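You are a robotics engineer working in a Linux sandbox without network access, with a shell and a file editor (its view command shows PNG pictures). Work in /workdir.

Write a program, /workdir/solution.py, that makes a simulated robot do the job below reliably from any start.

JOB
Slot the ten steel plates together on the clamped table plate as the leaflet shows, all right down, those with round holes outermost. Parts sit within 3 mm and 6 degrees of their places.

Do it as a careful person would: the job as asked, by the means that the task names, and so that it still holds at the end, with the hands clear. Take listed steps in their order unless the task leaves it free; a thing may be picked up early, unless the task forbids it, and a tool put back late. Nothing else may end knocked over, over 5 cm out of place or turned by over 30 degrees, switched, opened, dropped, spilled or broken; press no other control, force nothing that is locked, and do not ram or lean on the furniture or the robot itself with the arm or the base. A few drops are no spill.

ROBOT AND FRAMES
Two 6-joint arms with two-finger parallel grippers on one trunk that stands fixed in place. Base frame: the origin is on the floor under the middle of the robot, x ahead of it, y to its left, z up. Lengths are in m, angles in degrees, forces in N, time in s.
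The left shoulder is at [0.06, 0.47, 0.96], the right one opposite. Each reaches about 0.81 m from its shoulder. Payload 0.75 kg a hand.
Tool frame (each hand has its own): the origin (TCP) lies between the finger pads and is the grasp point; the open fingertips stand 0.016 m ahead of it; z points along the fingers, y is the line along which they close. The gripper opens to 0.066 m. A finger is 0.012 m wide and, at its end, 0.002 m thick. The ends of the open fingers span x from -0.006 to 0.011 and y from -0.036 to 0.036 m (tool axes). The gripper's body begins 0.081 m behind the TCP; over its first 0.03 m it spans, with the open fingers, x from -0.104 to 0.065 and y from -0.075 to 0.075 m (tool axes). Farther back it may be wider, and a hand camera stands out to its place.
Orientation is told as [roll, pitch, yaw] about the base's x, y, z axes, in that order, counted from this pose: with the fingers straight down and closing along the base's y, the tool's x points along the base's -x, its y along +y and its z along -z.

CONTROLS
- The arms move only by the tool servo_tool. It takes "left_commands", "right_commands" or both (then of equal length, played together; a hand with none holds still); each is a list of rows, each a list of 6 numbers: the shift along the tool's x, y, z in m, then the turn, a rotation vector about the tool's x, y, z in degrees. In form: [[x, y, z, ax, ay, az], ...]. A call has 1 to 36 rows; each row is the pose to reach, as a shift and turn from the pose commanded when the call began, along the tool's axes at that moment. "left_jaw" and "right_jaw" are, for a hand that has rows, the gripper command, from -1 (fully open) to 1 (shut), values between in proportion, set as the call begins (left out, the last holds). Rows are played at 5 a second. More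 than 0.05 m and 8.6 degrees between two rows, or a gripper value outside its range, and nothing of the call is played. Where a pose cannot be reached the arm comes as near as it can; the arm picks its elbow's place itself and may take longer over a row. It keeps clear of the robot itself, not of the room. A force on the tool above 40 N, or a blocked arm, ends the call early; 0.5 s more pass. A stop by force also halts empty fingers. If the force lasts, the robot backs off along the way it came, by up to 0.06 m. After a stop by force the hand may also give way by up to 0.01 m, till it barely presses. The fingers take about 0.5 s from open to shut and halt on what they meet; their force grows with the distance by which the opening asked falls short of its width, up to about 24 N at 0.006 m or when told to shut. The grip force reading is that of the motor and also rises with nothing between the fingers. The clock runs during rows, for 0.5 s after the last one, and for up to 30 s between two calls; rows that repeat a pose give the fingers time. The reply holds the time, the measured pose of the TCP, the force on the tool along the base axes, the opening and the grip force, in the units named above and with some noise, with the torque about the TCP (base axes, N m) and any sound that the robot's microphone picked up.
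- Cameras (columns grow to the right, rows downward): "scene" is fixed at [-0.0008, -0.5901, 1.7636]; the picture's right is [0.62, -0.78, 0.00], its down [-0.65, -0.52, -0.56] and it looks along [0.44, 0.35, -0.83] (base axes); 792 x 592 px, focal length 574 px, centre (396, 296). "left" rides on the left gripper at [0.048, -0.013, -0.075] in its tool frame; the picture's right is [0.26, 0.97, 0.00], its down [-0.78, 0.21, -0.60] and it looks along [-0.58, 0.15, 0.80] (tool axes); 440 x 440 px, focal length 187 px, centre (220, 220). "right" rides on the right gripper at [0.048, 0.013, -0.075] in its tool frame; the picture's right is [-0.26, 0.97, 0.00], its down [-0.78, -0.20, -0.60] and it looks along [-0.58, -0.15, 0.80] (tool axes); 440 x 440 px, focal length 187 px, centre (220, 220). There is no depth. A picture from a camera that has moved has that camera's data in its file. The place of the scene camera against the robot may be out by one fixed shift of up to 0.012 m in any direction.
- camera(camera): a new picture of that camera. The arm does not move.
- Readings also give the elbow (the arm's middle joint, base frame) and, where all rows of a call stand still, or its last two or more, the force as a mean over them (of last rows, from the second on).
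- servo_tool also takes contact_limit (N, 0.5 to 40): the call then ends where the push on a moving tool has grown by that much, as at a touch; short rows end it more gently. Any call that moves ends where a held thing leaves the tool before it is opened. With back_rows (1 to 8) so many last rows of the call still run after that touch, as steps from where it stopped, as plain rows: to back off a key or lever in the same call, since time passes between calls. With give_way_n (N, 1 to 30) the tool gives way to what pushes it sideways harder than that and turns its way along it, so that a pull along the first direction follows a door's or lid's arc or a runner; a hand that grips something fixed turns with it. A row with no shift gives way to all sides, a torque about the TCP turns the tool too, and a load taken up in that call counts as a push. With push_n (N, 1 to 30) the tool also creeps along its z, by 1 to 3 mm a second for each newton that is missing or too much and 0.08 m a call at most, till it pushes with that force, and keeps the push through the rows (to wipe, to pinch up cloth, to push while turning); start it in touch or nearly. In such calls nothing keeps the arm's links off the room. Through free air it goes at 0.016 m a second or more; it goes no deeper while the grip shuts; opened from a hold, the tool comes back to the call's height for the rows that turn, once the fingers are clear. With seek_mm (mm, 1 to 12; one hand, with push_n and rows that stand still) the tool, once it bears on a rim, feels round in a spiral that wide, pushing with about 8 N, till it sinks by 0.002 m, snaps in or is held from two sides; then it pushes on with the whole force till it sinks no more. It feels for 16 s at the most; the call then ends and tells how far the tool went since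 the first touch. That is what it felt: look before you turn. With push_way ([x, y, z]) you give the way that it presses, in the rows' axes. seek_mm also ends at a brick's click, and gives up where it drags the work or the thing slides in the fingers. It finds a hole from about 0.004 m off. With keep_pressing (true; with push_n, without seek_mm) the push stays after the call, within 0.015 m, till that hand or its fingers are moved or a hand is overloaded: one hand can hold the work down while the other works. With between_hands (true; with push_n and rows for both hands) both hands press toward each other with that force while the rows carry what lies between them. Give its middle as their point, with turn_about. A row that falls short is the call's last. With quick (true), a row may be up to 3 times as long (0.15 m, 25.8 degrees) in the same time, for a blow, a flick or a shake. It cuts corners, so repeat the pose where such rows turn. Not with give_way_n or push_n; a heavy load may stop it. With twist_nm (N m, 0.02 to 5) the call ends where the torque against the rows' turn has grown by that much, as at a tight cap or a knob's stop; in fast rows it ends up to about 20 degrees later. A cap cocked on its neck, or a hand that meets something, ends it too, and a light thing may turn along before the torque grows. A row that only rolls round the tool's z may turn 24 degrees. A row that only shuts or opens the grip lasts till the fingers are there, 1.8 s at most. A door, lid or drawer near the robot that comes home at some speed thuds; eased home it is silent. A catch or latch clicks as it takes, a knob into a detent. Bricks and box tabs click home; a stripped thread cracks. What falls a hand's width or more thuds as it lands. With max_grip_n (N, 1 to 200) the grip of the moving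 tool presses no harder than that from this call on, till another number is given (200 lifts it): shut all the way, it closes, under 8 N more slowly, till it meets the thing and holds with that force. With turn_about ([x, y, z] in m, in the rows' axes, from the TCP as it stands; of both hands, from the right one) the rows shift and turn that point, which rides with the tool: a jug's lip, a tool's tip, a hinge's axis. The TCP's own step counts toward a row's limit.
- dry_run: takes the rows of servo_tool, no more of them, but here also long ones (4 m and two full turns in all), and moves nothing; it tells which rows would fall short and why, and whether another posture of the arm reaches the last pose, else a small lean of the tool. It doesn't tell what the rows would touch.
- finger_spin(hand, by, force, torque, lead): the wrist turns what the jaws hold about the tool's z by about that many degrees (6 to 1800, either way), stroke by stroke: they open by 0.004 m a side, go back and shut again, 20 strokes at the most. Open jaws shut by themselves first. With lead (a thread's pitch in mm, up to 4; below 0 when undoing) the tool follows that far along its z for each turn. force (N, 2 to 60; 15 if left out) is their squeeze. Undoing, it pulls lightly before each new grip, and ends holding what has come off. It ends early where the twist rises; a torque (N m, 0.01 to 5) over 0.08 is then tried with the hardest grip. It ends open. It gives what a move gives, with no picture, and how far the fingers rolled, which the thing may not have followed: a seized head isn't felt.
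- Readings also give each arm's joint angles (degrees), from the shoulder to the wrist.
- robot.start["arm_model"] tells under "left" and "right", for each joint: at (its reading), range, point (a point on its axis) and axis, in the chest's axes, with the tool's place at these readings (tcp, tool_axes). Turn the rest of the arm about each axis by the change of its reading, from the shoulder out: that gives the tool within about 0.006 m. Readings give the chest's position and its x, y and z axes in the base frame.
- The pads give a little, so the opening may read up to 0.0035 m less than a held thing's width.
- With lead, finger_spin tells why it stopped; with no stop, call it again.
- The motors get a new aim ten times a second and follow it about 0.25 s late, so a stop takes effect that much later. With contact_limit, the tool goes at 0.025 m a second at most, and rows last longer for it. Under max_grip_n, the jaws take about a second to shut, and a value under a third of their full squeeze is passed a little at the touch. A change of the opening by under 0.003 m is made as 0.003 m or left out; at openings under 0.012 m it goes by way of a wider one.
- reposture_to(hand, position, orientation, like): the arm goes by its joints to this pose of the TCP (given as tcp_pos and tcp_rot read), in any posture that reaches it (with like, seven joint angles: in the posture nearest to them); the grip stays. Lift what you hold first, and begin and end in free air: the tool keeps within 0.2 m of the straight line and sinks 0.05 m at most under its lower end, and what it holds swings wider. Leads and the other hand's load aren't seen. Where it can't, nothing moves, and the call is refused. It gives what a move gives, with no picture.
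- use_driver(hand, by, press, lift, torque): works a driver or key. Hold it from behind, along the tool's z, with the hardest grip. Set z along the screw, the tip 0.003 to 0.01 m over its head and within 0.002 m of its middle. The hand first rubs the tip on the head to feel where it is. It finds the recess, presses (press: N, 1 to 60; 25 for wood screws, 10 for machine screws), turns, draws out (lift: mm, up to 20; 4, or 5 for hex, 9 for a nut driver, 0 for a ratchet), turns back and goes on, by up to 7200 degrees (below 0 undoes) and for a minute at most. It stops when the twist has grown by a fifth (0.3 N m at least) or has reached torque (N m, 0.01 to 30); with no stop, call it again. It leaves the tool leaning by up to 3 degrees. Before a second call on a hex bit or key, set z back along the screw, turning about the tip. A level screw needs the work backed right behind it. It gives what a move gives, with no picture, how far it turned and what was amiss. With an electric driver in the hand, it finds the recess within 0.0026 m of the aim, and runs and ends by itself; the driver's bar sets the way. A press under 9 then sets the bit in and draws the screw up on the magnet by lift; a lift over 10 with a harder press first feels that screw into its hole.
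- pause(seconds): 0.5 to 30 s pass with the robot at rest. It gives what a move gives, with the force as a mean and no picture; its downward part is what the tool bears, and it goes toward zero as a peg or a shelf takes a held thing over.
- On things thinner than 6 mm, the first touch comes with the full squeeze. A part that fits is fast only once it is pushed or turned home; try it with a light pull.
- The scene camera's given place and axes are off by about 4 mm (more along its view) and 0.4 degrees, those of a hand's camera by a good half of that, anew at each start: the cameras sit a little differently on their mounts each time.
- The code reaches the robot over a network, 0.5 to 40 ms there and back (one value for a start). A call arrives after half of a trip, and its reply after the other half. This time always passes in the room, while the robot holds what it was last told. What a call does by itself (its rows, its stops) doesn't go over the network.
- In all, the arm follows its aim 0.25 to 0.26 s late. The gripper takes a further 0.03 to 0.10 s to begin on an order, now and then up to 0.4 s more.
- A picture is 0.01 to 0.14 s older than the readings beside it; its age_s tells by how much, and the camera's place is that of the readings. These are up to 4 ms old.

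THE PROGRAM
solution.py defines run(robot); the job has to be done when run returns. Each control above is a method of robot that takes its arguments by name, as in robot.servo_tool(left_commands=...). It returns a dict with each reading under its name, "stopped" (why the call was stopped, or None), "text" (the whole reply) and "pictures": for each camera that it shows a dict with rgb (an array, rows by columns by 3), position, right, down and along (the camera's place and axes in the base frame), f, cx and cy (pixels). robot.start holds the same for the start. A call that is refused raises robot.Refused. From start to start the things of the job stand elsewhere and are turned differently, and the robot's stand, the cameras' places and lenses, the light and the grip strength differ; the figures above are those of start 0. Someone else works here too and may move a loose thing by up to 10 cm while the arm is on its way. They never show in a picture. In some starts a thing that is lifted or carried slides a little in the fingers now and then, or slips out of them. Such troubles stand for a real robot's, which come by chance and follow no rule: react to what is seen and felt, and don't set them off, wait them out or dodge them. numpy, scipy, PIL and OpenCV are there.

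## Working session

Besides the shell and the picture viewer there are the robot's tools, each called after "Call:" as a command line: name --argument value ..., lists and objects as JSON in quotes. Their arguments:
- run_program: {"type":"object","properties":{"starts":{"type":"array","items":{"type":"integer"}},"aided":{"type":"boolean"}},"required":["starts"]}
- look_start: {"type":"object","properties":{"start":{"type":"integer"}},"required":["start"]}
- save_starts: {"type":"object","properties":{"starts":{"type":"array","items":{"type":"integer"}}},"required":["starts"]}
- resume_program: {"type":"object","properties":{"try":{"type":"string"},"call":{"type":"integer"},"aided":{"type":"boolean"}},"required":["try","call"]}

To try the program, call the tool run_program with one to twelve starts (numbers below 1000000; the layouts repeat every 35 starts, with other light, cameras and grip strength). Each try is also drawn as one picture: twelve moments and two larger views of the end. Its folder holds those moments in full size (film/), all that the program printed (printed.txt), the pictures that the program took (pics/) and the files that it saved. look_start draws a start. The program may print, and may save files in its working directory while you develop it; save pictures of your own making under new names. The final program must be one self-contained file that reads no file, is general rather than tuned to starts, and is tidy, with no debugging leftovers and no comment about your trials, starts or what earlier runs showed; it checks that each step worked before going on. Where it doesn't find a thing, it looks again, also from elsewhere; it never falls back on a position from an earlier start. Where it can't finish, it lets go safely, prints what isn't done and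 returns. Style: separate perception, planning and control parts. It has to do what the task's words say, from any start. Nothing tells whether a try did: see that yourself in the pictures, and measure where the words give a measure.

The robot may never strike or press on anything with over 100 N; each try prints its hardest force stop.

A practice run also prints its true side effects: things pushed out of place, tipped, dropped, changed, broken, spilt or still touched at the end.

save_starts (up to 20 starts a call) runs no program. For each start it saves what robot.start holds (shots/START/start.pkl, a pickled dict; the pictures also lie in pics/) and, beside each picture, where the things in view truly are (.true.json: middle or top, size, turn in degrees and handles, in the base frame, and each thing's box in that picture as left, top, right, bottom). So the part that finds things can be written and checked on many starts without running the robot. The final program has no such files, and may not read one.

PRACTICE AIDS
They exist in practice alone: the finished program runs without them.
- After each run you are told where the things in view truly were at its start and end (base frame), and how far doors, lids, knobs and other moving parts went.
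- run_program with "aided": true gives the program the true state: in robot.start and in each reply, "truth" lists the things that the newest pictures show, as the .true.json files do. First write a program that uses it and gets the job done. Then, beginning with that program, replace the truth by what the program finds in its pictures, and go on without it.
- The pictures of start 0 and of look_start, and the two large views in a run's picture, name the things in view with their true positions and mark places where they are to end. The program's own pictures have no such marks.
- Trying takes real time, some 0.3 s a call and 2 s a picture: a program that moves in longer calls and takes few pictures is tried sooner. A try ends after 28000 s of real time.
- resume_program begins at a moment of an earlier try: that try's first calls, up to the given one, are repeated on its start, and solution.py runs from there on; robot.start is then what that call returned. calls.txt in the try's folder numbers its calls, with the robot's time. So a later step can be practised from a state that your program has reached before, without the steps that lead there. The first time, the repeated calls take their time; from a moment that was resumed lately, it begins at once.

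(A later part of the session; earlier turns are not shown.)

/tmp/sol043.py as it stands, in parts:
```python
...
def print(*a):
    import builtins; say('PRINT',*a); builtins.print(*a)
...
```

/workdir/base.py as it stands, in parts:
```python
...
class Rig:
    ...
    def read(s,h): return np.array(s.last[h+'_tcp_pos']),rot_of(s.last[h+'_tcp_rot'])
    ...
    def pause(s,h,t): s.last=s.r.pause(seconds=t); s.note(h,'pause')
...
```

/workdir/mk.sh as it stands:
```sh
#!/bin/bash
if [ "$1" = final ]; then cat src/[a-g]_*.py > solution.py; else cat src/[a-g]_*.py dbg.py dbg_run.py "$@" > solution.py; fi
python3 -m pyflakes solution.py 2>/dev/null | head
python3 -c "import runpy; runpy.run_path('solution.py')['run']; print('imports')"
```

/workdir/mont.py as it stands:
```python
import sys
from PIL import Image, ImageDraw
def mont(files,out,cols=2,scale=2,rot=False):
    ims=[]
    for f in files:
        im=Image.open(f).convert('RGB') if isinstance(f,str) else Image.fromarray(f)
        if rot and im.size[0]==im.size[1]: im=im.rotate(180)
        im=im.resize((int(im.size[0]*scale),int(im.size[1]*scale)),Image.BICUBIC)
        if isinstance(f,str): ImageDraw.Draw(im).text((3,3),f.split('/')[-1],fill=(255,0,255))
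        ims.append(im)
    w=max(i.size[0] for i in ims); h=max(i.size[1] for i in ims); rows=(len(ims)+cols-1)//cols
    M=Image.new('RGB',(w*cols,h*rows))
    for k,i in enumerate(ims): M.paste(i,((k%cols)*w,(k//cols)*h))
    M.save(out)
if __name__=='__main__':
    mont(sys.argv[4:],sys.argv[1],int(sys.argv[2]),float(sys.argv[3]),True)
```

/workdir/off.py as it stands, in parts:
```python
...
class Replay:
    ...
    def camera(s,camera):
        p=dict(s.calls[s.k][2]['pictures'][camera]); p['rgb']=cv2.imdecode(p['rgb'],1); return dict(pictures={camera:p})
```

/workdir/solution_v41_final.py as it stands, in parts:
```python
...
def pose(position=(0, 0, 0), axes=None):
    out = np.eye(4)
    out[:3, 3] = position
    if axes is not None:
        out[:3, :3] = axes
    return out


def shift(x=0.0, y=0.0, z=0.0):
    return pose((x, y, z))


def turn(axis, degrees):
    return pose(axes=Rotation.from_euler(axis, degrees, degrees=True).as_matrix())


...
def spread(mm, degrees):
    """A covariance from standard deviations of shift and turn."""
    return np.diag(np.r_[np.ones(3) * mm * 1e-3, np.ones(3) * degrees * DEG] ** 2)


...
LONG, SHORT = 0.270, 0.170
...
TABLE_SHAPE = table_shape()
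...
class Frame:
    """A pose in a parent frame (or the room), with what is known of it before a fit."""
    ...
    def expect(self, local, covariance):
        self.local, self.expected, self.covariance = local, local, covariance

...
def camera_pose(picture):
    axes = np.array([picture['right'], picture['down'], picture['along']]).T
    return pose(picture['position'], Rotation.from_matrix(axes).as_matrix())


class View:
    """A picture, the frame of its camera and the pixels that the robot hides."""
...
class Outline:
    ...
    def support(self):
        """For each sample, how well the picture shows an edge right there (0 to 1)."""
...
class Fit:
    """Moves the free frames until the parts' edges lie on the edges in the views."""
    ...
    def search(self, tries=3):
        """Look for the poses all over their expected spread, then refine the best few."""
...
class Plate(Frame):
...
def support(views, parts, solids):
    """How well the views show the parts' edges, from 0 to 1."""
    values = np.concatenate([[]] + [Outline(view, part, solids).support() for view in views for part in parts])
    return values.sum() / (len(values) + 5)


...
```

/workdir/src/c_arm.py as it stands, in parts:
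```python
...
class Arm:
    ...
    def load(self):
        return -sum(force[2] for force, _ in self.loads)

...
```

```bash
cd /workdir && cat inj_resume.py; echo ------; cat dbg.py dbg_run.py; echo -----; cat exp11.py; cat armmodel.py | cut -c1-200 | head -5; cat lg.sh; cat t44.py
```

```text
ARM_MODEL={'left': {'at': [51.78, 16.46, 0.0, 77.24, 0.03, 87.04, 51.68], 'range': [[-175.0, 175.0], [-104.0, 70.0], [0.0, 0.0], [2.0, 178.0], [-175.0, 175.0], [-105.0, 126.0], [-175.0, 175.0]], 'point': [[0.06, 0.47, -0.048], [0.06, 0.47, 0.0], [0.06, 0.47, 0.0], [0.1479, 0.3583, 0.2708], [0.2714, 0.2016, 0.2579], [0.3332, 0.1232, 0.2514], [0.3323, 0.1242, 0.1467]], 'axis': [[0.0, 0.0, -1.0], [0.7856, 0.6187, 0.0], [0.0, 0.0, 0.0], [0.7856, 0.6187, 0.0], [-0.6175, 0.784, 0.0646], [0.7856, 0.6188, -0.0005], [0.0084, -0.0099, 0.9999]], 'slides': [False, False, False, False, False, False, False], 'tcp': [0.3316, 0.1251, 0.0517], 'tool_axes': [[-1.0, 0.0008, 0.0076], [0.0009, 1.0, 0.0099], [-0.0076, 0.0099, -0.9999]]}, 'right': {'at': [-47.55, 2.33, 0.0, 90.96, -0.01, 88.83, -47.6], 'range': [[-175.0, 175.0], [-104.0, 70.0], [0.0, 0.0], [2.0, 178.0], [-175.0, 175.0], [-105.0, 126.0], [-175.0, 175.0]], 'point': [[0.06, -0.47, -0.0481], [0.06, -0.47, 0.0], [0.06, -0.47, 0.0], [0.1084, -0.5229, 0.2973], [0.2432, -0.6702, 0.2858], [0.3106, -0.7439, 0.2801], [0.308, -0.741, 0.1754]], 'axis': [[0.0, 0.0, 1.0], [0.7378, 0.675, 0.0], [0.0, 0.0, 0.0], [0.7378, 0.675, 0.0], [0.6739, -0.7366, -0.0574], [0.7378, 0.675, -0.0001], [-0.025, 0.0272, -0.9993]], 'slides': [False, False, False, False, False, False, False], 'tcp': [0.3057, -0.7385, 0.0805], 'tool_axes': [[-0.9997, -0.0004, 0.0242], [0.0002, 0.9996, 0.0272], [-0.0242, 0.0272, -0.9993]]}}

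_init=Job.__init__
def init(j,robot):
    robot.start=dict(robot.start); say('start keys',list(robot.start)); robot.start.setdefault('arm_model',ARM_MODEL)
    pics={}
    for c in ('left','right','scene'): pics.update(robot.camera(camera=c)['pictures'])
    robot.start['pictures']=pics; _init(j,robot)
Job.__init__=init
STOP=[10]
def do(j):
    s=j.sight; s.table=Frame(pose((0.58,0.005,0.754)),shape=TABLE_SHAPE); seats=seats_in_order(s.table.world)
    things=[t for t in TRUTH if 'centre' in t and ('long' in t['name'] or 'short' in t['name'])]; say([(t['name'],t['centre'],t['tilt']) for t in things])
    for seat,length,holed in seats:
        if any(np.linalg.norm(apply(seat,MIDDLE)-t['centre'])<0.006 for t in things):
            p=Plate(seat,length,holed); p.seat=seat; s.plates.append(p); j.done.append(p)
    for t in things:
        if t['tilt']>45:
            L='long' in t['name']; j.upset=[Plate(pose((*t['centre'][:2],0.748))@turn('z',90*L)@shift(y=0.02),LONG if L else SHORT,'holed' in t['name'])]
    j.find_plates(); n=len(j.done)
    for seat,length,holed in seats[n:n+STOP[0]]: j.fill(seat,length,holed)
    j.rest()
Job.do=do
------
def draw_fit(view, parts, solids, scale=2, lift=0.7):
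    im=cv2.resize((255*(view.rgb/255.)**lift).astype(np.uint8),None,fx=scale,fy=scale,interpolation=cv2.INTER_CUBIC)
    cs,_=cv2.findContours(cv2.resize(view.hidden,None,fx=scale,fy=scale,interpolation=0),cv2.RETR_LIST,cv2.CHAIN_APPROX_SIMPLE)
    cv2.drawContours(im,cs,-1,(0,150,255),1)
    for p in parts:
        o=Outline(view,p,solids)
        if not len(o): continue
        px=o.drawn()[1]; s=o.support()
        for (u,v),w in zip((px+0.5)*scale,s):
            u=int(u);v=int(v); im[v:v+1+(scale>2),u:u+1+(scale>2)]=(0,255,0) if w>0.35 else (255,0,0)
    return im

import pickle,time
np.set_printoptions(suppress=True,linewidth=200,precision=2)
LOG=open('log.txt','w')
def say(*a):
    import builtins; builtins.print(*a,file=LOG,flush=True)
def print(*a):
    import builtins; say('PRINT',*a); builtins.print(*a)
def fmt(d): return np.round(d*np.r_[[1000]*3,[1/DEG]*3],1)
def wdiff(a,b): return np.r_[b[:3,3]-a[:3,3],Rotation.from_matrix(b[:3,:3]@a[:3,:3].T).as_rotvec()]
COUNT=[0]; SEAT=[]; DATA=[]; REC=[]
_look=Sight.look
def look(s,arms,plate=None,*a,**kw):
    t0=time.time(); r=_look(s,arms,plate,*a,**kw); n=COUNT[0]; COUNT[0]+=1
    txt='#%d c%d '%(n,len(REC[0].calls))+('DROPPED VIEW ' if len(s.views)<len(arms) else '')
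    for v in s.views:
        h=v.frame.parent; a=[a for a in arms if s.hands[a] is h][0]
        txt+=' %s surprise %s sup %.2f'%(a.hand[0],fmt(wdiff(h.expected,h.local)),support([v],[p for p in s.parts if p is not plate],s.parts))
        cv2.imwrite('f%03d_%s.jpg'%(n,a.hand),draw_fit(v,s.parts,s.parts)[...,::-1],[1,92])
    if plate and s.views:
        txt+='\n      plate moved %s sup %s'%(fmt(difference(plate.expected,plate.local)),np.array([support([v],[plate],s.parts) for v in s.views]))
        if SEAT: txt+=' off %s'%fmt(difference(SEAT[0],plate.world))+(' tabs %s'%(tab_edges(plate.world,SEAT[0])[:,1:]*1000).round(1).tolist() if plate.length==LONG else '')
        try:
            W=pose((0.58,0.005,0.754))@inverse(s.table.world)@plate.world; c=apply(W,(0,0,0.022 if plate.length==LONG else 0.025))
            t=min([t for t in TRUTH if 'centre' in t and ('long' if plate.length==LONG else 'short') in t['name']],key=lambda t:np.linalg.norm(c-t['centre']))
            txt+=' ERR %s yaw %.1f tilt %.1f/%s'%(((c-t['centre'])*1000).round(1),(np.arctan2(W[1,0],W[0,0])/DEG-t['yaw']+90)%180-90,np.arccos(W[2,2])/DEG,t['tilt'])
        except Exception: pass
    say(txt); return r
Sight.look=look
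_move=Arm.move
def move(a,*T,**kw):
    _move(a,*T,**kw); say('   go',a.hand[0],fmt(wdiff(T[-1],a.tool)),'q',np.degrees(a.angles).round(0),'F',a.reply[a.hand+'_wrist_force'],'w',a.width)
Arm.move=move
_track=Arm.track
def track(a,path,loads,braced,**kw):
    q0=a.angles; way=_track(a,path,loads,braced,**kw); q=a.angles
    DATA.append(dict(hand=a.hand,q0=q0,q=q,goal=path[-1],cmd=a.kinematics.solve(a.command,q)[0],way=way,loads=loads,path=path,braced=braced,bias=a.lag_bias.copy(),F=a.reply[a.hand+'_wrist_force']))
    return way
Arm.track=track
def traced(cls,name):
    f=getattr(cls,name)
    def g(*a,**k):
        if name in('place_long','place_short'): SEAT[:]=[a[2]]; say('=== plate',a[1].world[:3,3],'to',a[2][:3,3],'call',len(REC[0].calls))
        else: say('>',name,'c%d'%len(REC[0].calls))
        if name in('park','slot_in'): SEAT[:]=[a[1]]
        return f(*a,**k)
    setattr(cls,name,g)
for n in 'reach_for close_on carry let_go withdraw set_down drag_in shift_grip slide_home creep stand_up slot_in park pass_level align push_down put_back retreat haul pick_up turn_over offer take_over lay_back'.split(): traced(Hand,n)
for n in 'place_long place_short straighten find_plates check take_stock'.split(): traced(Job,n)
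_complete=Survey.complete
def complete(v):
    r=_complete(v); say('SURVEY',r,'table',fmt(difference(pose((0.58,0.005,0.754)),v.sight.table.world)))
    for p in v.sight.loose:
        h=p.holed; W=pose((0.58,0.005,0.754))@inverse(v.sight.table.world)@p.world
        say('   ',p.length,h,'' if p.likely else 'STRAY',(W[:3,3]*1000).round(1),'yaw %.1f holes %.2f'%(np.arctan2(W[1,0],W[0,0])/DEG,v.holes(p)),np.array([support([w],[p],v.sight.parts) for w in v.views])); p.set_holed(h)
    return r
Survey.complete=complete
_examine=Sight.examine
def examine(s,p):
    _examine(s,p); d=difference(p.seat,p.local)
    if np.abs(d).max()>1e-6: say('   FAULT',p.seat[:3,3],fmt(d))
Sight.examine=examine
_nudge=Arm.nudge
def nudge(a,T):
    _nudge(a,T); say('     nudge',fmt(wdiff(T,a.tool)),'F',a.reply[a.hand+'_wrist_force'])
Arm.nudge=nudge
TRUTH=[]
class Recorder:
    def __init__(s,robot): s.robot=robot; s.start=robot.start; s.Refused=robot.Refused; s.calls=[]
    def __getattr__(s,name):
        f=getattr(s.robot,name)
        def g(**kw):
            r=f(**kw); keep={k:v for k,v in r.items() if k not in('pictures','text','truth')}
            if name=='camera': keep['pictures']={k:dict(p,rgb=cv2.imencode('.png',np.ascontiguousarray(p['rgb']))[1]) for k,p in r['pictures'].items()}
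            s.calls.append((name,kw,keep))
            if r.get('truth'): TRUTH[:]=r['truth'] if isinstance(r['truth'],list) else r['truth'].get('things',[])
            if r.get('stopped'): say('   STOPPED call',len(s.calls),r['text'][:400])
            return r
        return g
_run=run
def run(robot):
    robot=Recorder(robot); REC.append(robot); t0=time.time()
    try: _run(robot)
    except Exception as e:
        import traceback; say(traceback.format_exc()); print(repr(e))
    say('real time %.0f'%(time.time()-t0))
    pickle.dump(GL,open('glances.pkl','wb'))
    for k in range(0,len(robot.calls),200): pickle.dump((robot.start,robot.calls[k:k+200]),open('replay%d.pkl'%(k//200),'wb'))
    pickle.dump(DATA,open('data.pkl','wb'))
_glance=Sight.glance
def glance(s,arm,plate,*a):
    b=plate.local; _glance(s,arm,plate,*a); n=COUNT[0]; COUNT[0]+=1; pad=pose(apply(inverse(b),PAD))
    say('#%d c%d GLANCE %s sup %.2f'%(n,len(REC[0].calls),fmt(difference(b@pad,plate.local@pad)),support(s.views,[plate],s.parts)))
    cv2.imwrite('f%03d_%s.jpg'%(n,arm.hand),draw_fit(s.views[0],[plate],s.parts)[...,::-1],[1,92])
    GL.append(dict(call=len(REC[0].calls),hand=arm.hand,before=b,after=plate.local,length=plate.length,holed=plate.holed,camera=s.cameras[arm].local,n=len(a),picture=REC[0].calls[-1][2]['pictures'][arm.hand],width=arm.width))
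Sight.glance=glance; GL=[]
-----

def run(robot):
    robot=Recorder(robot); REC.append(robot)
    robot.start=dict(robot.start); robot.start.setdefault('arm_model',ARM_MODEL)
    a=Arm(robot,'left'); a.loads=[(-3.8*UP,np.array((0,0,0.014)))]; a.opening=0
    a.command=a.kinematics.forward(a.angles-a.lags(a.angles,a.loads).mean(0))[0]
    print(np.degrees(a.angles).round(),a.width)
    path=list(np.linspace(a.angles,np.radians([50,13,130,-129,67,-119]),32))
    if LEVEL:
        for q,nxt in zip(path[-2::-1],path[:0:-1]):
            q[5]=nxt[5]; g=a.kinematics.forward(q)[0][2,:2]
            if np.hypot(*g)>0.2: q[5]=np.clip(q[5]+SIGN*np.arctan(g[0]/g[1]),-2.95,2.95)
        path=list(np.linspace(a.angles,path[0],16))+path
    for k in range(0,len(path),STEP):
        try: a.track(path[k:k+STEP],a.loads,())
        except Trouble as t: print(str(t)[:100]); break
        robot.camera(camera='left'); robot.camera(camera='scene')
        t=[t for t in TRUTH if 'centre' in t and t['centre'][2]>0.85 and 'long' in t['name']]
        print(k,(-a.reading[2,:3]).round(2),a.width,[(apply(inverse(a.reading),x['centre']).round(3)*1000,x['tilt']) for x in t])
ARM_MODEL={'left': {'at': [51.78, 16.46, 0.0, 77.24, 0.03, 87.04, 51.68], 'range': [[-175.0, 175.0], [-104.0, 70.0], [0.0, 0.0], [2.0, 178.0], [-175.0, 175.0], [-105.0, 126.0], [-175.0, 175.0]], 'poin
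#!/bin/bash
# lg.sh run_start from to : condensed log after the first injection
awk '/INJECT/{f=1} f' runs/$1/log.txt | grep -v "^    0.17 .*74[0-9]\.[0-9 ]\]\|^    0.17 .*750\.\|^    0.27 .* 3[01][0-9]\.\|surprise\|nudge\|> retreat\|^left_\|^right_\|> take_stock\|> find_pl\|> straighten\|FAULT" | sed -e 's/ off \[[^]]*\]//' -e 's/ tabs \[\[.*\]\]//' | cut -c1-150 | sed -n "$2,$3p"
# reconstruct from a final-build run's pictures: t44.py run seatx n1l n1r ...
exec(open('off.py').read())
import json
from PIL import Image
d='runs/%s/pics/'%sys.argv[1]; T=pose((0.58,0.005,0.754)); table=Frame(T,shape=TABLE_SHAPE)
rest=[Plate(pose((x,0.005,0.754))@turn('z',90),LONG) for x in (0.605,0.555)]+[Plate(pose((0.554,0.31,0.748))@turn('z',90),LONG,True)]
seat=pose((0.655,0.005,0.754))@turn('z',90); parts=[table]+rest
for names in sys.argv[2:]:
    views=[]
    for n in names.split(','):
        n=n.replace('l','_left') if n[-1]=='l' else n.replace('r','_right')
        p=json.load(open(d+n+'.json')); p['rgb']=np.array(Image.open(d+n+'.png').convert('RGB'))
        f=Frame(camera_pose(p)); f.expect(f.local,spread(12,3)); v=View(p,f); Fit([v],parts,[f],parts).search(6); views.append(v)
    best=[]
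    for tilt,pitch in ((0,0),(14,0),(10,5),(10,10),(20,6)):
        pl=Plate(perched(seat@shift(70e-3),tilt,0.006,0)@turn('y',pitch),LONG,True); pl.expect(pl.local,spread(5,4)); Fit(views,[pl],[pl],parts+[pl]).search(); best.append((evidence(views,pl,parts+[pl]),pl))
    pl=max(best,key=lambda e:e[0])[1]
    print(names,[round(support([v],parts,parts+[pl]),2) for v in views],[round(support([v],[pl],parts+[pl]),2) for v in views],difference(seat,pl.world)*np.r_[[1000]*3,[1/DEG]*3],(tab_edges(pl.world,seat)*1000).round(1).tolist())
    st=pickle.load(open('runs/051_start215/replay0.pkl','rb'))[0]; C=inverse(tool_pose(st,'left'))@camera_pose(st['pictures']['left'])
    tool=views[0].frame.world@inverse(C); rd=views[0].frame.expected@inverse(C); a=Arm(Fake(5),'left')
    print('     tip mid in seat',apply(inverse(seat)@tool,(0,0,0.016))*1000,'tool tilt %.1f'%np.degrees(np.arcsin(tool[2,1])),'yaw %.1f'%np.degrees(np.arcsin(tool[1,1])),'read err',(tool[:3,3]-rd[:3,3])*1000,'q',np.degrees(a.kinematics.posture(rd)))
```

```bash
cd /workdir && ls runs/048_start215/ ; ls runs/048_start215/pics | grep png | sed -n 200,330p | tr '\n' ' '; ls runs/048_start215/film; sed -n 300,420p runs/048_start215/calls.txt | awk '{printf "%s:%s:%s ", $1,$2,substr($4,1,3)}'
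```

```text
calls.txt
film
film.png
pics
printed.txt
solution.py
00_0s.png
01_27s.png
02_103s.png
03_134s.png
04_173s.png
05_246s.png
06_305s.png
07_435s.png
08_549s.png
09_687s.png
10_962s.png
11_1037s.png
300:635.7:cam 301:635.7:cam 302:639.9:ser 303:639.9:cam 304:639.9:cam 305:644.1:ser 306:646.2:rep 307:648.2:ser 308:649.5:rep 309:651.6:rep 310:653.4:ser 311:653.4:cam 312:656.0:ser 313:656.0:cam 314:658.6:ser 315:659.6:ser 316:663.7:ser 317:665.8:rep 318:667.5:ser 319:668.8:rep 320:670.1:rep 321:670.1:cam 322:670.1:cam 323:673.3:rep 324:674.6:rep 325:676.4:rep 326:676.4:cam 327:681.0:rep 328:681.0:cam 329:686.7:rep 330:686.7:cam 331:693.3:rep 332:693.3:cam 333:700.0:rep 334:701.8:rep 335:701.8:cam 336:711.5:rep 337:711.5:cam 338:725.1:rep 339:725.1:cam 340:738.7:rep 341:738.7:cam 342:753.4:rep 343:755.2:rep 344:756.5:rep 345:756.5:cam 346:756.6:cam 347:758.0:cam 348:758.0:cam 349:761.0:rep 350:762.4:rep 351:764.5:rep 352:766.2:ser 353:766.2:cam 354:768.8:ser 355:768.8:cam 356:771.2:ser 357:772.1:ser 358:776.2:ser 359:778.3:rep 360:780.0:ser 361:781.4:rep 362:782.7:rep 363:782.7:cam 364:782.7:cam 365:785.7:rep 366:787.0:rep 367:788.7:rep 368:788.8:cam 369:793.1:rep 370:793.1:cam 371:798.8:rep 372:798.8:cam 373:804.7:rep 374:804.7:cam 375:810.6:rep 376:812.4:rep 377:812.4:cam 378:821.2:rep 379:821.2:cam 380:832.1:rep 381:832.1:cam 382:846.3:rep 383:846.3:cam 384:861.7:rep 385:863.5:rep 386:864.8:rep 387:864.8:cam 388:864.8:cam 389:866.4:cam 390:866.4:cam 391:870.4:rep 392:872.1:ser 393:872.1:cam 394:874.7:ser 395:874.7:cam 396:877.2:ser 397:879.0:ser 398:881.3:ser 399:881.3:cam 400:881.4:cam 401:885.3:ser 402:885.3:cam 403:885.3:cam 404:889.1:ser 405:891.3:rep 406:893.2:ser 407:894.5:rep 408:896.7:rep 409:898.4:ser 410:898.4:cam 411:901.0:ser 412:901.0:cam 413:903.6:ser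 414:904.5:ser 415:908.7:ser 416:910.8:rep 417:912.5:ser 418:913.8:rep 419:915.1:rep 420:915.1:cam 
```

```bash
cd /workdir && cp -r src src_v42 && cat > solution.py <<'E'
def run(robot):
    s=robot.start
    print({k:v for k,v in s.items() if k.startswith('left_')})
    r=robot.pause(seconds=1); print(r['left_tcp_pos'],r['left_wrist_force'])
    for c in ('left','scene'): r=robot.camera(camera=c)
    print([(t['name'],t['centre'],t['yaw'],t['tilt']) for t in r['truth'] if 'long' in t['name'] and 'centre' in t])
    r=robot.servo_tool(left_commands=[[0]*6]*5,left_jaw=1); print(r['text'][:700])
    for c in ('left','scene'): r=robot.camera(camera=c)
E
```

```text
(no output)
```

Call:
resume_program --try "048_start215" --call 257 --aided true

```text
start 215: the program ran to its end; ended at 514 s after 6 calls; force stops 2, the hardest at 51 N; side effects: none; picture: runs/052_start215/film.png
truly, at the start (base frame, m): long holed plate middle [0.606, 0.31, 0.77], turned -90.0 degrees; long plain rib middle [0.502, 0.31, 0.77], turned -90.0 degrees; long plain rib middle [0.658, 0.31, 0.77], turned -90.0 degrees; long holed plate middle [0.554, 0.31, 0.77], turned -90.0 degrees; short holed plate middle [0.58, -0.277, 0.773], turned 0.0 degrees; short plain rib middle [0.58, -0.185, 0.773], turned 0.0 degrees; short plain rib middle [0.58, -0.231, 0.773], turned 0.0 degrees; short plain rib middle [0.58, -0.323, 0.773], turned 0.0 degrees; short plain rib middle [0.58, -0.415, 0.773], turned 0.0 degrees; short holed plate middle [0.58, -0.369, 0.773], turned 0.0 degrees
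truly, at the end (base frame, m): long holed plate middle [0.647, 0.096, 0.76], turned -95.0 degrees; long plain rib middle [0.555, 0.005, 0.776], turned -90.0 degrees; long plain rib middle [0.602, 0.005, 0.776], turned -90.0 degrees; long holed plate middle [0.554, 0.31, 0.77], turned -90.0 degrees; short holed plate middle [0.58, -0.277, 0.773], turned 0.0 degrees; short plain rib middle [0.58, -0.185, 0.773], turned 0.0 degrees; short plain rib middle [0.58, -0.231, 0.773], turned 0.0 degrees; short plain rib middle [0.58, -0.323, 0.773], turned 0.0 degrees; short plain rib middle [0.58, -0.415, 0.773], turned 0.0 degrees; short holed plate middle [0.58, -0.369, 0.773], turned 0.0 degrees; table top leaflet middle [0.806, 0.036, 0.873], turned -98.0 degrees
{'left_tcp_pos': [0.6508, 0.204, 0.7829], 'left_tcp_rot': [-14.1, 8.7, 81.6], 'left_wrist_force': [5.1, -0.5, 17.4], 'left_mean force': [5.29, -0.75, 16.69], 'left_moment': [0.34, 1.24, -0.18], 'left_width': 0.066, 'left_gripper_force': 0.8, 'left_joint angles': [22.8, 65.9, 0.0, 34.4, 5.3, 63.9, 103.7], 'left_elbow': [0.3349, 0.3549, 1.028]}
[0.6508, 0.204, 0.7829] [5.3, 0.3, 17.1]
[('long holed plate', [0.646, 0.096, 0.76], -95.0, 91), ('long plain rib', [0.555, 0.005, 0.776], -90.0, 0), ('long plain rib', [0.605, 0.005, 0.776], -90.0, 0), ('long holed plate', [0.554, 0.31, 0.77], -90.0, 0)]
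time_s: 514.2
left_tcp_pos: [0.6432, 0.2027, 0.7797]
left_tcp_rot: [-11.9, 8.7, 81.4]
left_wrist_force: [20.3, -7.4, 2.3]
left_mean force: [-1.16, 1.66, 15.5]
left_moment: [-0.02, 0.3, 0.0]
left_width: 0.0357
left_gripper_force: 0.1
left_joint angles: [23.0, 66.2, 0.0, 34.1, 5.9, 66.0, 103.4]
left_elbow: [0.3351, 0.3539, 1.0272]
right_tcp_pos: [0.3974, -0.3024, 0.9994]
right_tcp_rot: [-0.4, 0.6, 30.0]
right_wrist_force: [0.9, -0.6, 0.7]
right_mean force: [5.18, 3.11, -1.66]
right_moment: [0.04, -0.07, 0.0]
right_width: 0.066
right_gripper_force: 0.1
right_joint angles: [26.7, 4.7, 0.0, 95.9, -0.4, 80.1, -3.3]
right_elbow: [0.135, -0.4321, 1.2542]
left joints allow a turn about the tool's z o
```

```bash
cd /workdir && ls runs/052_start215/pics | tail; P=runs/052_start215/pics; python3 mont.py v/a.png 2 1.6 $(ls $P/*_left.png | tail -2)
```

```text
295_left.json
295_left.png
296_scene.json
296_scene.png
298_left.json
298_left.png
299_scene.json
299_scene.png
```

View /workdir/v/a.png

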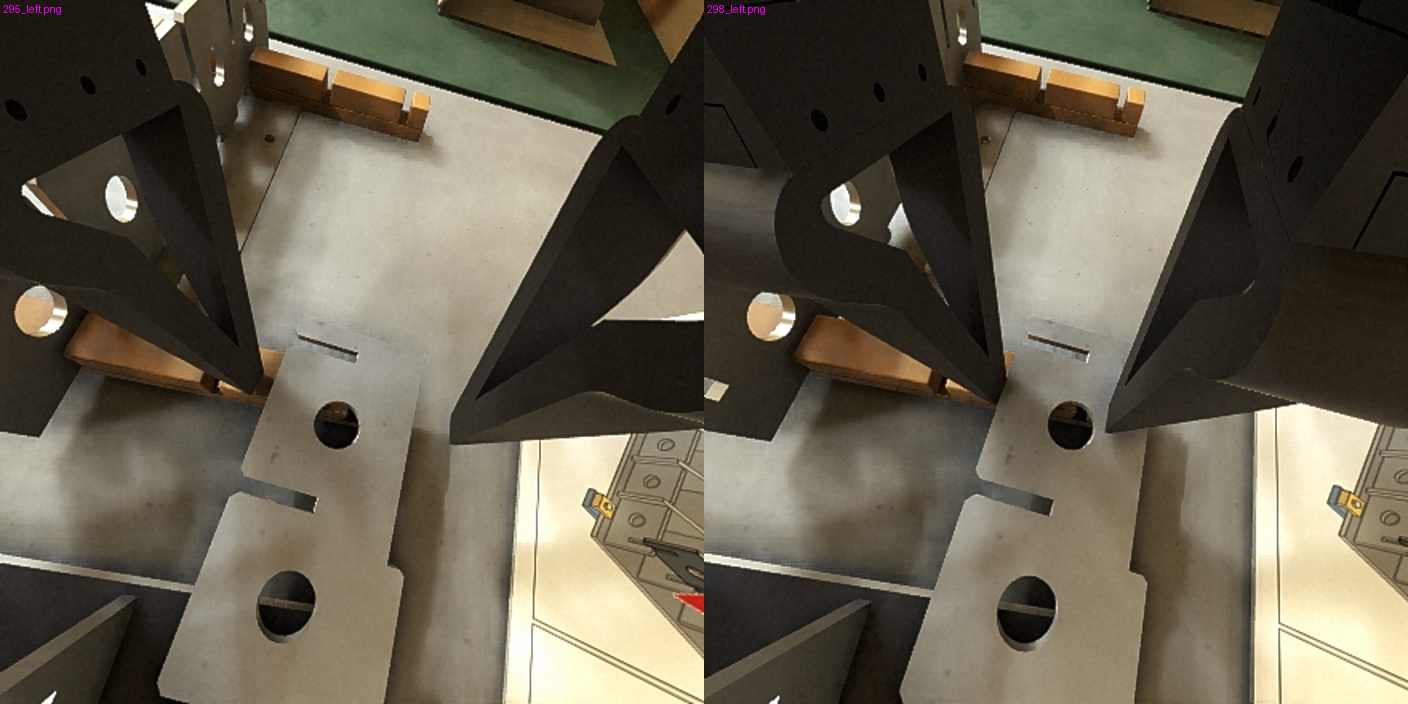

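```bash
cd /workdir && cat > an27.py <<'E'
import glob,re,sys
import numpy as np
for f in sorted(glob.glob('runs/0[345]*/log.txt')):
    L=open(f).read().split('\n')
    for i,l in enumerate(L):
        if l.startswith('> shift_grip'):
            out=[]
            for m in L[i-2:i+40]:
                if m.startswith('> drag_in'): break
                if m.startswith('> close_on'): out.append('|')
                g=re.search(r'off \[([^\]]*)\] tabs \[\[([^,]*), [^\]]*\], \[([^,]*),',m)
                if g:
                    o=np.array(g[1].split(),float); out.append('%2.0f/%3.0f/%2.0f,%2.0f'%(o[0],-o[3],float(g[2]),float(g[3])))
            print(f[5:-8].ljust(12),'  '.join(out))
E
python3 an27.py | cut -c1-150 | tail -60
```

```text
032_start9   70/ 13/ 5, 5  70/  5/ 5, 6  70/ -1/ 6, 6  70/  0/ 5, 5  |  70/  5/ 5, 6   9/ 13/-0,-0
036_start5   71/ 14/ 4, 5  71/ -1/ 4, 6  71/  0/ 4, 6  |  71/  4/ 4, 5   6/ 14/-2,-1
036_start6   70/ 16/ 5, 5  70/  1/ 6, 7  71/  1/ 4, 6  |  70/  8/ 5, 5   7/ 17/ 0, 0
036_start7   71/ 16/ 7, 6  71/ -2/ 7, 8  71/ -0/ 7, 7  |  71/  7/ 7, 6   8/ 16/-0,-0
037_start5   70/ 14/ 4, 5  70/ -3/ 4, 7  70/  0/ 4, 6  |  70/  5/ 4, 6   6/ 15/ 0, 0
037_start6   70/ 16/ 6, 6  70/ -7/ 7, 8  69/  0/ 7, 8  70/ -1/ 7, 8  |  70/  9/ 4, 3   8/ 15/-0, 1
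038_start100 71/ 17/ 6, 6  71/ -2/ 6, 8  70/ -0/ 6, 8  |  71/  8/ 5, 7   8/ 18/-0, 0
038_start101 70/ 16/ 6, 6  70/ -2/ 7, 7  70/ -0/ 6, 7  |  70/  8/ 5, 5   7/ 17/ 0, 0
038_start102 70/ 14/ 5, 6  70/ -0/ 5, 7  70/  3/ 3, 4  |  70/  6/ 5, 5  70/  6/ 4, 5  70/  6/ 4, 5   7/ 14/ 1, 1
038_start103 70/ 18/ 6, 6  70/ -1/ 7, 8  70/ -1/ 7, 8  |  70/ 10/ 3, 3   7/ 18/ 1, 1
038_start105 70/ 16/ 4, 5  70/ -5/ 5, 7  70/ -0/ 5, 6  70/  0/ 5, 6  |  70/  7/ 2, 3   8/ 16/-2,-1
038_start106 70/ 13/ 6, 6  70/ -0/ 7, 7  70/  2/ 5, 5  |  70/  6/ 6, 7   3/ 17/-0, 2
038_start107 70/ 16/ 5, 5  70/ -0/ 6, 6  70/ -1/ 6, 6  |  70/  8/ 5, 4   9/ 15/-1, 0
038_start108 70/ 12/ 5, 5  70/ -1/ 5, 6  70/  0/ 5, 6  |  70/  5/ 5, 5   8/ 13/-2,-1
038_start109 70/ 16/ 6, 6  70/ -9/ 6, 8  70/  1/ 6, 8  70/ -0/ 6, 7  |  70/  7/ 5, 5  10/ 16/-3,-2
038_start111 71/ 17/ 5, 5  71/  4/ 5, 6  71/ -3/ 5, 6  71/ -2/ 5, 6  71/ -0/ 5, 6  |  72/  8/ 3, 4  72/  8/ 3, 4  72/  8/ 3, 4   8/ 17/-2,-1
039_start10  70/ 15/ 5, 6  70/  0/ 6, 6  70/  0/ 5, 6  |  70/  7/ 2, 3   7/ 14/ 1, 1
039_start12  70/ 16/ 5, 6  70/ -4/ 6, 7  70/ -0/ 6, 7  70/ -0/ 6, 7  |  71/  8/ 5, 5   8/ 18/ 0, 0
039_start8   71/ 17/ 5, 5  71/ -3/ 6, 6  71/ -0/ 6, 6  71/  0/ 5, 6  |  71/  9/ 3, 2   9/ 16/-2,-1
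040_start12  71/ 14/ 5, 5  71/ -3/ 6, 7  71/ -0/ 6, 7  |  71/  7/ 5, 5   9/ 16/ 1, 1
041_start10  70/ 14/ 6, 6  69/ -7/ 6, 8  70/  0/ 6, 7  69/  1/ 6, 7  |  70/  7/ 5, 5   8/ 15/-0, 0
041_start12  70/ 16/ 5, 5  70/ -1/ 6, 7  70/  0/ 6, 7  |  70/  7/ 5, 6   8/ 16/ 2, 1
041_start14  70/ 15/ 6, 6  70/ -2/ 6, 7  70/ -1/ 7, 8  |  70/  6/ 6, 7   3/ 17/ 3, 3
041_start4   71/ 16/ 7, 7  70/ -2/ 8, 8  70/ -0/ 8, 9  |  70/  8/ 6, 6   8/ 16/-1,-0
042_start10  70/ 15/ 6, 6  70/ -2/ 6, 7  70/  1/ 5, 6  |  70/  6/ 6, 5   9/ 15/-1,-1
042_start17  71/ 13/ 5, 5  70/ -5/ 6, 6  70/  1/ 6, 6  71/  1/ 5, 6  |  71/  5/ 5, 6   7/ 15/ 5, 2
042_start19  70/ 14/ 5, 6  70/  4/ 6, 6  71/ -7/ 7, 6  71/ -0/ 6, 6  71/ -1/ 6, 6  |  71/  7/ 4, 5
042_start5   71/ 14/ 2, 4  71/  5/ 3, 4  71/ -8/ 4, 4  71/ -0/ 3, 4  71/ -1/ 3, 4  |  72/  7/ 3, 6   8/ 18/-1,-2
043_start10  70/ 16/ 5, 6  70/ -2/ 6, 7  70/  1/ 5, 6  |  70/  7/ 4, 4   7/ 14/-0, 0
043_start19  70/ 14/ 5, 5  70/ -7/ 6, 7  70/ -0/ 6, 7  70/  2/ 4, 5  |  70/  6/ 6, 6   8/ 14/-1, 0
043_start25  70/ 14/ 6, 6  70/ -7/ 7, 8  70/ -0/ 7, 8  70/ -0/ 7, 8  |  70/  6/ 6, 6   8/ 15/ 1, 2
043_start5   -71/ 20/ 0,-6  -71/-13/ 5,-6
044_start10  70/ 14/ 7, 6  70/ -1/ 8, 7  70/  1/ 7, 7  |  70/  8/ 5, 3   8/ 13/-0, 1
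044_start13  69/ 17/ 4, 5  69/ -0/ 5, 6  69/ -0/ 4, 6  |  69/  8/ 4, 6   9/ 20/ 0, 0
044_start22  70/ 16/ 4, 5  70/ -0/ 5, 6  70/ -0/ 5, 6  |  71/  7/ 3, 4   4/ 16/ 2, 1
044_start25  69/ 14/ 6, 6  69/ -5/ 7, 8  69/  0/ 7, 7  69/ -0/ 7, 7  |  70/  6/ 7, 8   9/ 20/-1,-1
044_start27  71/ 14/ 6, 6  71/ -0/ 7, 7  71/  1/ 6, 6  |  71/  5/ 5, 5   9/ 13/ 0, 0
044_start5   70/ 14/ 4, 5  70/ -6/ 5, 6  70/  0/ 5, 6  70/  0/ 5, 6  |  71/  6/ 2, 3   5/ 14/ 1, 1
044_start7   70/ 16/ 6, 6  70/ -5/ 6, 8  71/  1/ 6, 7  70/  0/ 6, 7  |  70/  9/ 1, 2   7/ 16/-1,-0
045_start112 70/ 16/ 6, 6  71/ -1/ 7, 7  71/ -0/ 6, 7  |  71/  9/ 5, 4   9/ 17/ 2, 2
045_start113 71/ 15/ 5, 5  71/ -0/ 6, 6  71/  0/ 5, 6  |  71/  7/ 4, 4   9/ 15/ 0, 1
045_start114 70/ 13/ 6, 6  70/ -9/ 6, 7  70/  4/ 6, 6  70/ -0/ 6, 6  70/  0/ 6, 6  |  70/  5/ 7, 7   7/ 13/ 2, 2
045_start115 70/ 15/ 6, 6  70/  1/ 6, 7  70/  1/ 5, 6  |  70/  8/ 2, 2   8/ 14/ 0, 1
045_start116 69/ 13/ 7, 8  69/  1/ 8, 8  69/  0/ 7, 8  |  70/  5/ 9,10  12/ 14/-1,-1
045_start117 70/ 14/ 6, 6  70/ -0/ 7, 8  70/  3/ 4, 5  |  70/  7/ 5, 5  70/  7/ 5, 5  70/  7/ 5, 5   8/ 16/-0, 0
045_start118 71/ 16/ 6, 6  71/ -2/ 7, 7  71/  3/ 4, 4  |  71/  9/ 6, 6   9/ 17/-2,-1
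045_start119 71/ 14/ 6, 5  71/ -2/ 6, 7  71/  0/ 6, 6  |  72/  7/ 6, 6  10/ 16/-1,-1
045_start120 69/ 14/ 7, 8  69/ -0/ 8, 9  69/  0/ 7, 8  |  70/  6/ 6, 5   6/ 14/-0, 0
045_start121 71/ 15/ 6, 6  71/ -0/ 6, 7  71/  0/ 6, 6  |  71/  8/ 3, 3   8/ 15/-1,-0
045_start122 70/ 14/ 4, 5  70/ -2/ 5, 6  70/  2/ 4, 4  |  70/  6/ 5, 6   9/ 14/ 0, 1
045_start27  70/ 14/ 6, 7  70/ -0/ 7, 8  70/  0/ 7, 8  |  70/  6/ 6, 7   8/ 15/-1,-1
046_start10  71/ 15/ 6, 6  71/  0/ 6, 7  71/  0/ 6, 6  |  71/  7/ 3, 2  11/ 14/-2,-1
046_start16  70/ 17/ 5, 5  70/ -2/ 6, 6  70/ -0/ 5, 6  |  70/  8/ 3, 3   9/ 17/-1,-0
046_start22  70/ 17/ 1, 4  70/  4/ 2, 4  70/  2/ 2, 4  68/-11/ 2, 3
046_start27  70/ 15/ 4, 5  70/ -0/ 4, 5  70/ -0/ 4, 5  |  71/  7/ 1, 1   6/ 15/-2,-2
046_start7   71/ 16/ 1, 4  71/ -2/ 2, 4  72/ -7/-0, 4  |  72/  8/-2, 2   9/ 18/-1,-1
051_start212 70/ 16/ 5, 6  70/ -2/ 6, 7  70/ -0/ 6, 7  |  71/  7/ 6, 7   8/ 17/ 1, 1
051_start215 70/ 13/ 7, 8  70/  1/ 7, 9  70/  0/ 7, 8  |  70/  5/ 6, 7  10/ 14/-2,-1
051_start250 71/ 13/ 6, 6  71/ -1/ 6, 7  71/  0/ 6, 7  |  71/  4/ 5, 5   8/ 13/-0,-0
051_start285 70/ 13/ 6, 7  70/ -0/ 6, 8  70/ -0/ 6, 7  |  70/  4/ 5, 6   7/ 13/-1,-1
```

```bash
cd /workdir && cat off.py | head -30; cat > t45.py <<'E'
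exec(open('off.py').read())
import json
from PIL import Image
d='runs/052_start215/pics/'; T=pose((0.58,0.005,0.754)); table=Frame(T,shape=TABLE_SHAPE)
rest=[Plate(pose((x,0.005,0.754))@turn('z',90),LONG) for x in (0.605,0.555)]+[Plate(pose((0.554,0.31,0.748))@turn('z',90),LONG,True)]
rest+=[Plate(pose((0.646,0.096,0.760))@turn('z',85)@turn('x',-90)@shift(z=-0.022),LONG,True)]
parts=[table]+rest
n='295_left'
p=json.load(open(d+n+'.json')); p['rgb']=np.array(Image.open(d+n+'.png').convert('RGB'))
f=Frame(camera_pose(p)); f.expect(f.local,spread(12,3)); v=View(p,f); Fit([v],parts,[f],parts).search(6)
print(support([v],parts,parts))
C=f.world
for u,w in ((64,355),(92,312),(212,383),(283,350),(250,50),(430,96),(428,108),(252,62)):
    r=C[:3,:3]@np.array([(u/1.6-p['cx'])/p['f'],(w/1.6-p['cy'])/p['f'],1])
    print([ (C[:3,3]+r*(z-C[2,3])/r[2]).round(4)*1000 for z in (0.758,0.762)])
E
./mk.sh; python3 t45.py
```

```text
import pickle,sys
src=''.join(open('src/%s.py'%n).read() for n in 'a_head b_track c_arm d_sight e_plan f_job g_main'.split())
exec(src)
np.set_printoptions(suppress=True,linewidth=200,precision=2)
class Fake:
    def __init__(s,n): s.start=pickle.load(open('shots/%d/start.pkl'%n,'rb'))
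exec(open('dbg.py').read())
TRUE=[((x,0.31,0.748),90,LONG,h) for x,h in zip((0.502,0.554,0.606,0.658),(0,1,1,0))]+[((0.58,-0.185-0.046*k,0.748),0,SHORT,int(k in (2,4))) for k in range(6)]
class Replay:
    def __init__(s,d): s.start,s.calls=pickle.load(open(d+'/replay.pkl','rb')); s.k=0
    def camera(s,camera):
        p=dict(s.calls[s.k][2]['pictures'][camera]); p['rgb']=cv2.imdecode(p['rgb'],1); return dict(pictures={camera:p})
imports
0.4985976163169799
[array([785.1, 258.9, 758. ]), array([779.9, 255.9, 762. ])]
[array([765.6, 233.5, 758. ]), array([761.1, 231.4, 762. ])]
[array([711.7, 255.3, 758. ]), array([709.2, 252.3, 762. ])]
[array([680.4, 231.4, 758. ]), array([679.1, 229.3, 762. ])]
[array([697.2, 140.1, 758. ]), array([695.3, 141.5, 762. ])]
[array([644.4, 143.8, 758. ]), array([644.5, 145.1, 762. ])]
[array([644.3, 146.5, 758. ]), array([644.3, 147.7, 762. ])]
[array([696.5, 142.6, 758. ]), array([694.6, 143.9, 762. ])]
```

```bash
cd /workdir && cat mont.py; sed -i 's|(u/1.6-p|(440-u/1.6-p|; s|(w/1.6-p|(440-w/1.6-p|' t45.py && python3 t45.py; grep -n "def over_table" -A22 src/d_sight.py; grep -n "def in_the_way" -A8 src/d_sight.py
```

```text
import sys
from PIL import Image, ImageDraw
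def mont(files,out,cols=2,scale=2,rot=False):
    ims=[]
    for f in files:
        im=Image.open(f).convert('RGB') if isinstance(f,str) else Image.fromarray(f)
        if rot and im.size[0]==im.size[1]: im=im.rotate(180)
        im=im.resize((int(im.size[0]*scale),int(im.size[1]*scale)),Image.BICUBIC)
        if isinstance(f,str): ImageDraw.Draw(im).text((3,3),f.split('/')[-1],fill=(255,0,255))
        ims.append(im)
    w=max(i.size[0] for i in ims); h=max(i.size[1] for i in ims); rows=(len(ims)+cols-1)//cols
    M=Image.new('RGB',(w*cols,h*rows))
    for k,i in enumerate(ims): M.paste(i,((k%cols)*w,(k//cols)*h))
    M.save(out)
if __name__=='__main__':
    mont(sys.argv[4:],sys.argv[1],int(sys.argv[2]),float(sys.argv[3]),True)
0.4985976163169799
[array([556.4, 201.4, 758. ]), array([559.7, 200.5, 762. ])]
[array([556.6, 218.9, 758. ]), array([559.9, 217.3, 762. ])]
[array([606.1, 202.3, 758. ]), array([607.6, 201.3, 762. ])]
[array([626.5, 220.2, 758. ]), array([627.2, 218.6, 762. ])]
[array([552.6, 417. , 758. ]), array([556., 408., 762.])]
[array([672. , 422.2, 758. ]), array([671., 413., 762.])]
[array([671.6, 407.5, 758. ]), array([670.6, 398.9, 762. ])]
[array([557.7, 404.3, 758. ]), array([561. , 395.8, 762. ])]
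162:    def over_table(self, place, margin=0.0):
163-        return (np.abs(difference(self.table.world, place)[:2]) < np.array(TABLE_SIZE[:2]) / 2 + margin).all()
164-
165-    def in_the_way(self, plate):
166-        return plate.fallen and self.over_table(plate.upright, HEIGHT / 2)
167-
168-    def taken_up(self, plate):
169-        """Whether a plate that lay like this one would be inside the table plate or a slotted one."""
170-        middle = plate.world @ pose(MIDDLE)
171-        spine = apply(middle, [(share * plate.length, 0, 0) for share in np.linspace(-0.3, 0.3, 9)])
172-        inside = [np.abs(apply(inverse(other.world), spine)) < (other.length / 2, 0.015, 0.035)
173-                  for other in self.slotted]
174-        sunk = self.over_table(middle) and difference(self.table.world, middle)[2] < -0.001
175-        return sunk or any(points.all(axis=1).any() for points in inside)
176-
177-    def update_hands(self):
178-        for arm, hand in self.hands.items():
179-            tool, covariance = arm.believed()
180-            hand.expect(tool, covariance + spread(1.5, 0.6))
181-
182-    def hand_view(self, arm):
183-        view = View(self.robot.camera(camera=arm.hand)['pictures'][arm.hand], self.cameras[arm])
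184-        for other, hand in self.hands.items():
165:    def in_the_way(self, plate):
166-        return plate.fallen and self.over_table(plate.upright, HEIGHT / 2)
167-
168-    def taken_up(self, plate):
169-        """Whether a plate that lay like this one would be inside the table plate or a slotted one."""
170-        middle = plate.world @ pose(MIDDLE)
171-        spine = apply(middle, [(share * plate.length, 0, 0) for share in np.linspace(-0.3, 0.3, 9)])
172-        inside = [np.abs(apply(inverse(other.world), spine)) < (other.length / 2, 0.015, 0.035)
173-                  for other in self.slotted]
```

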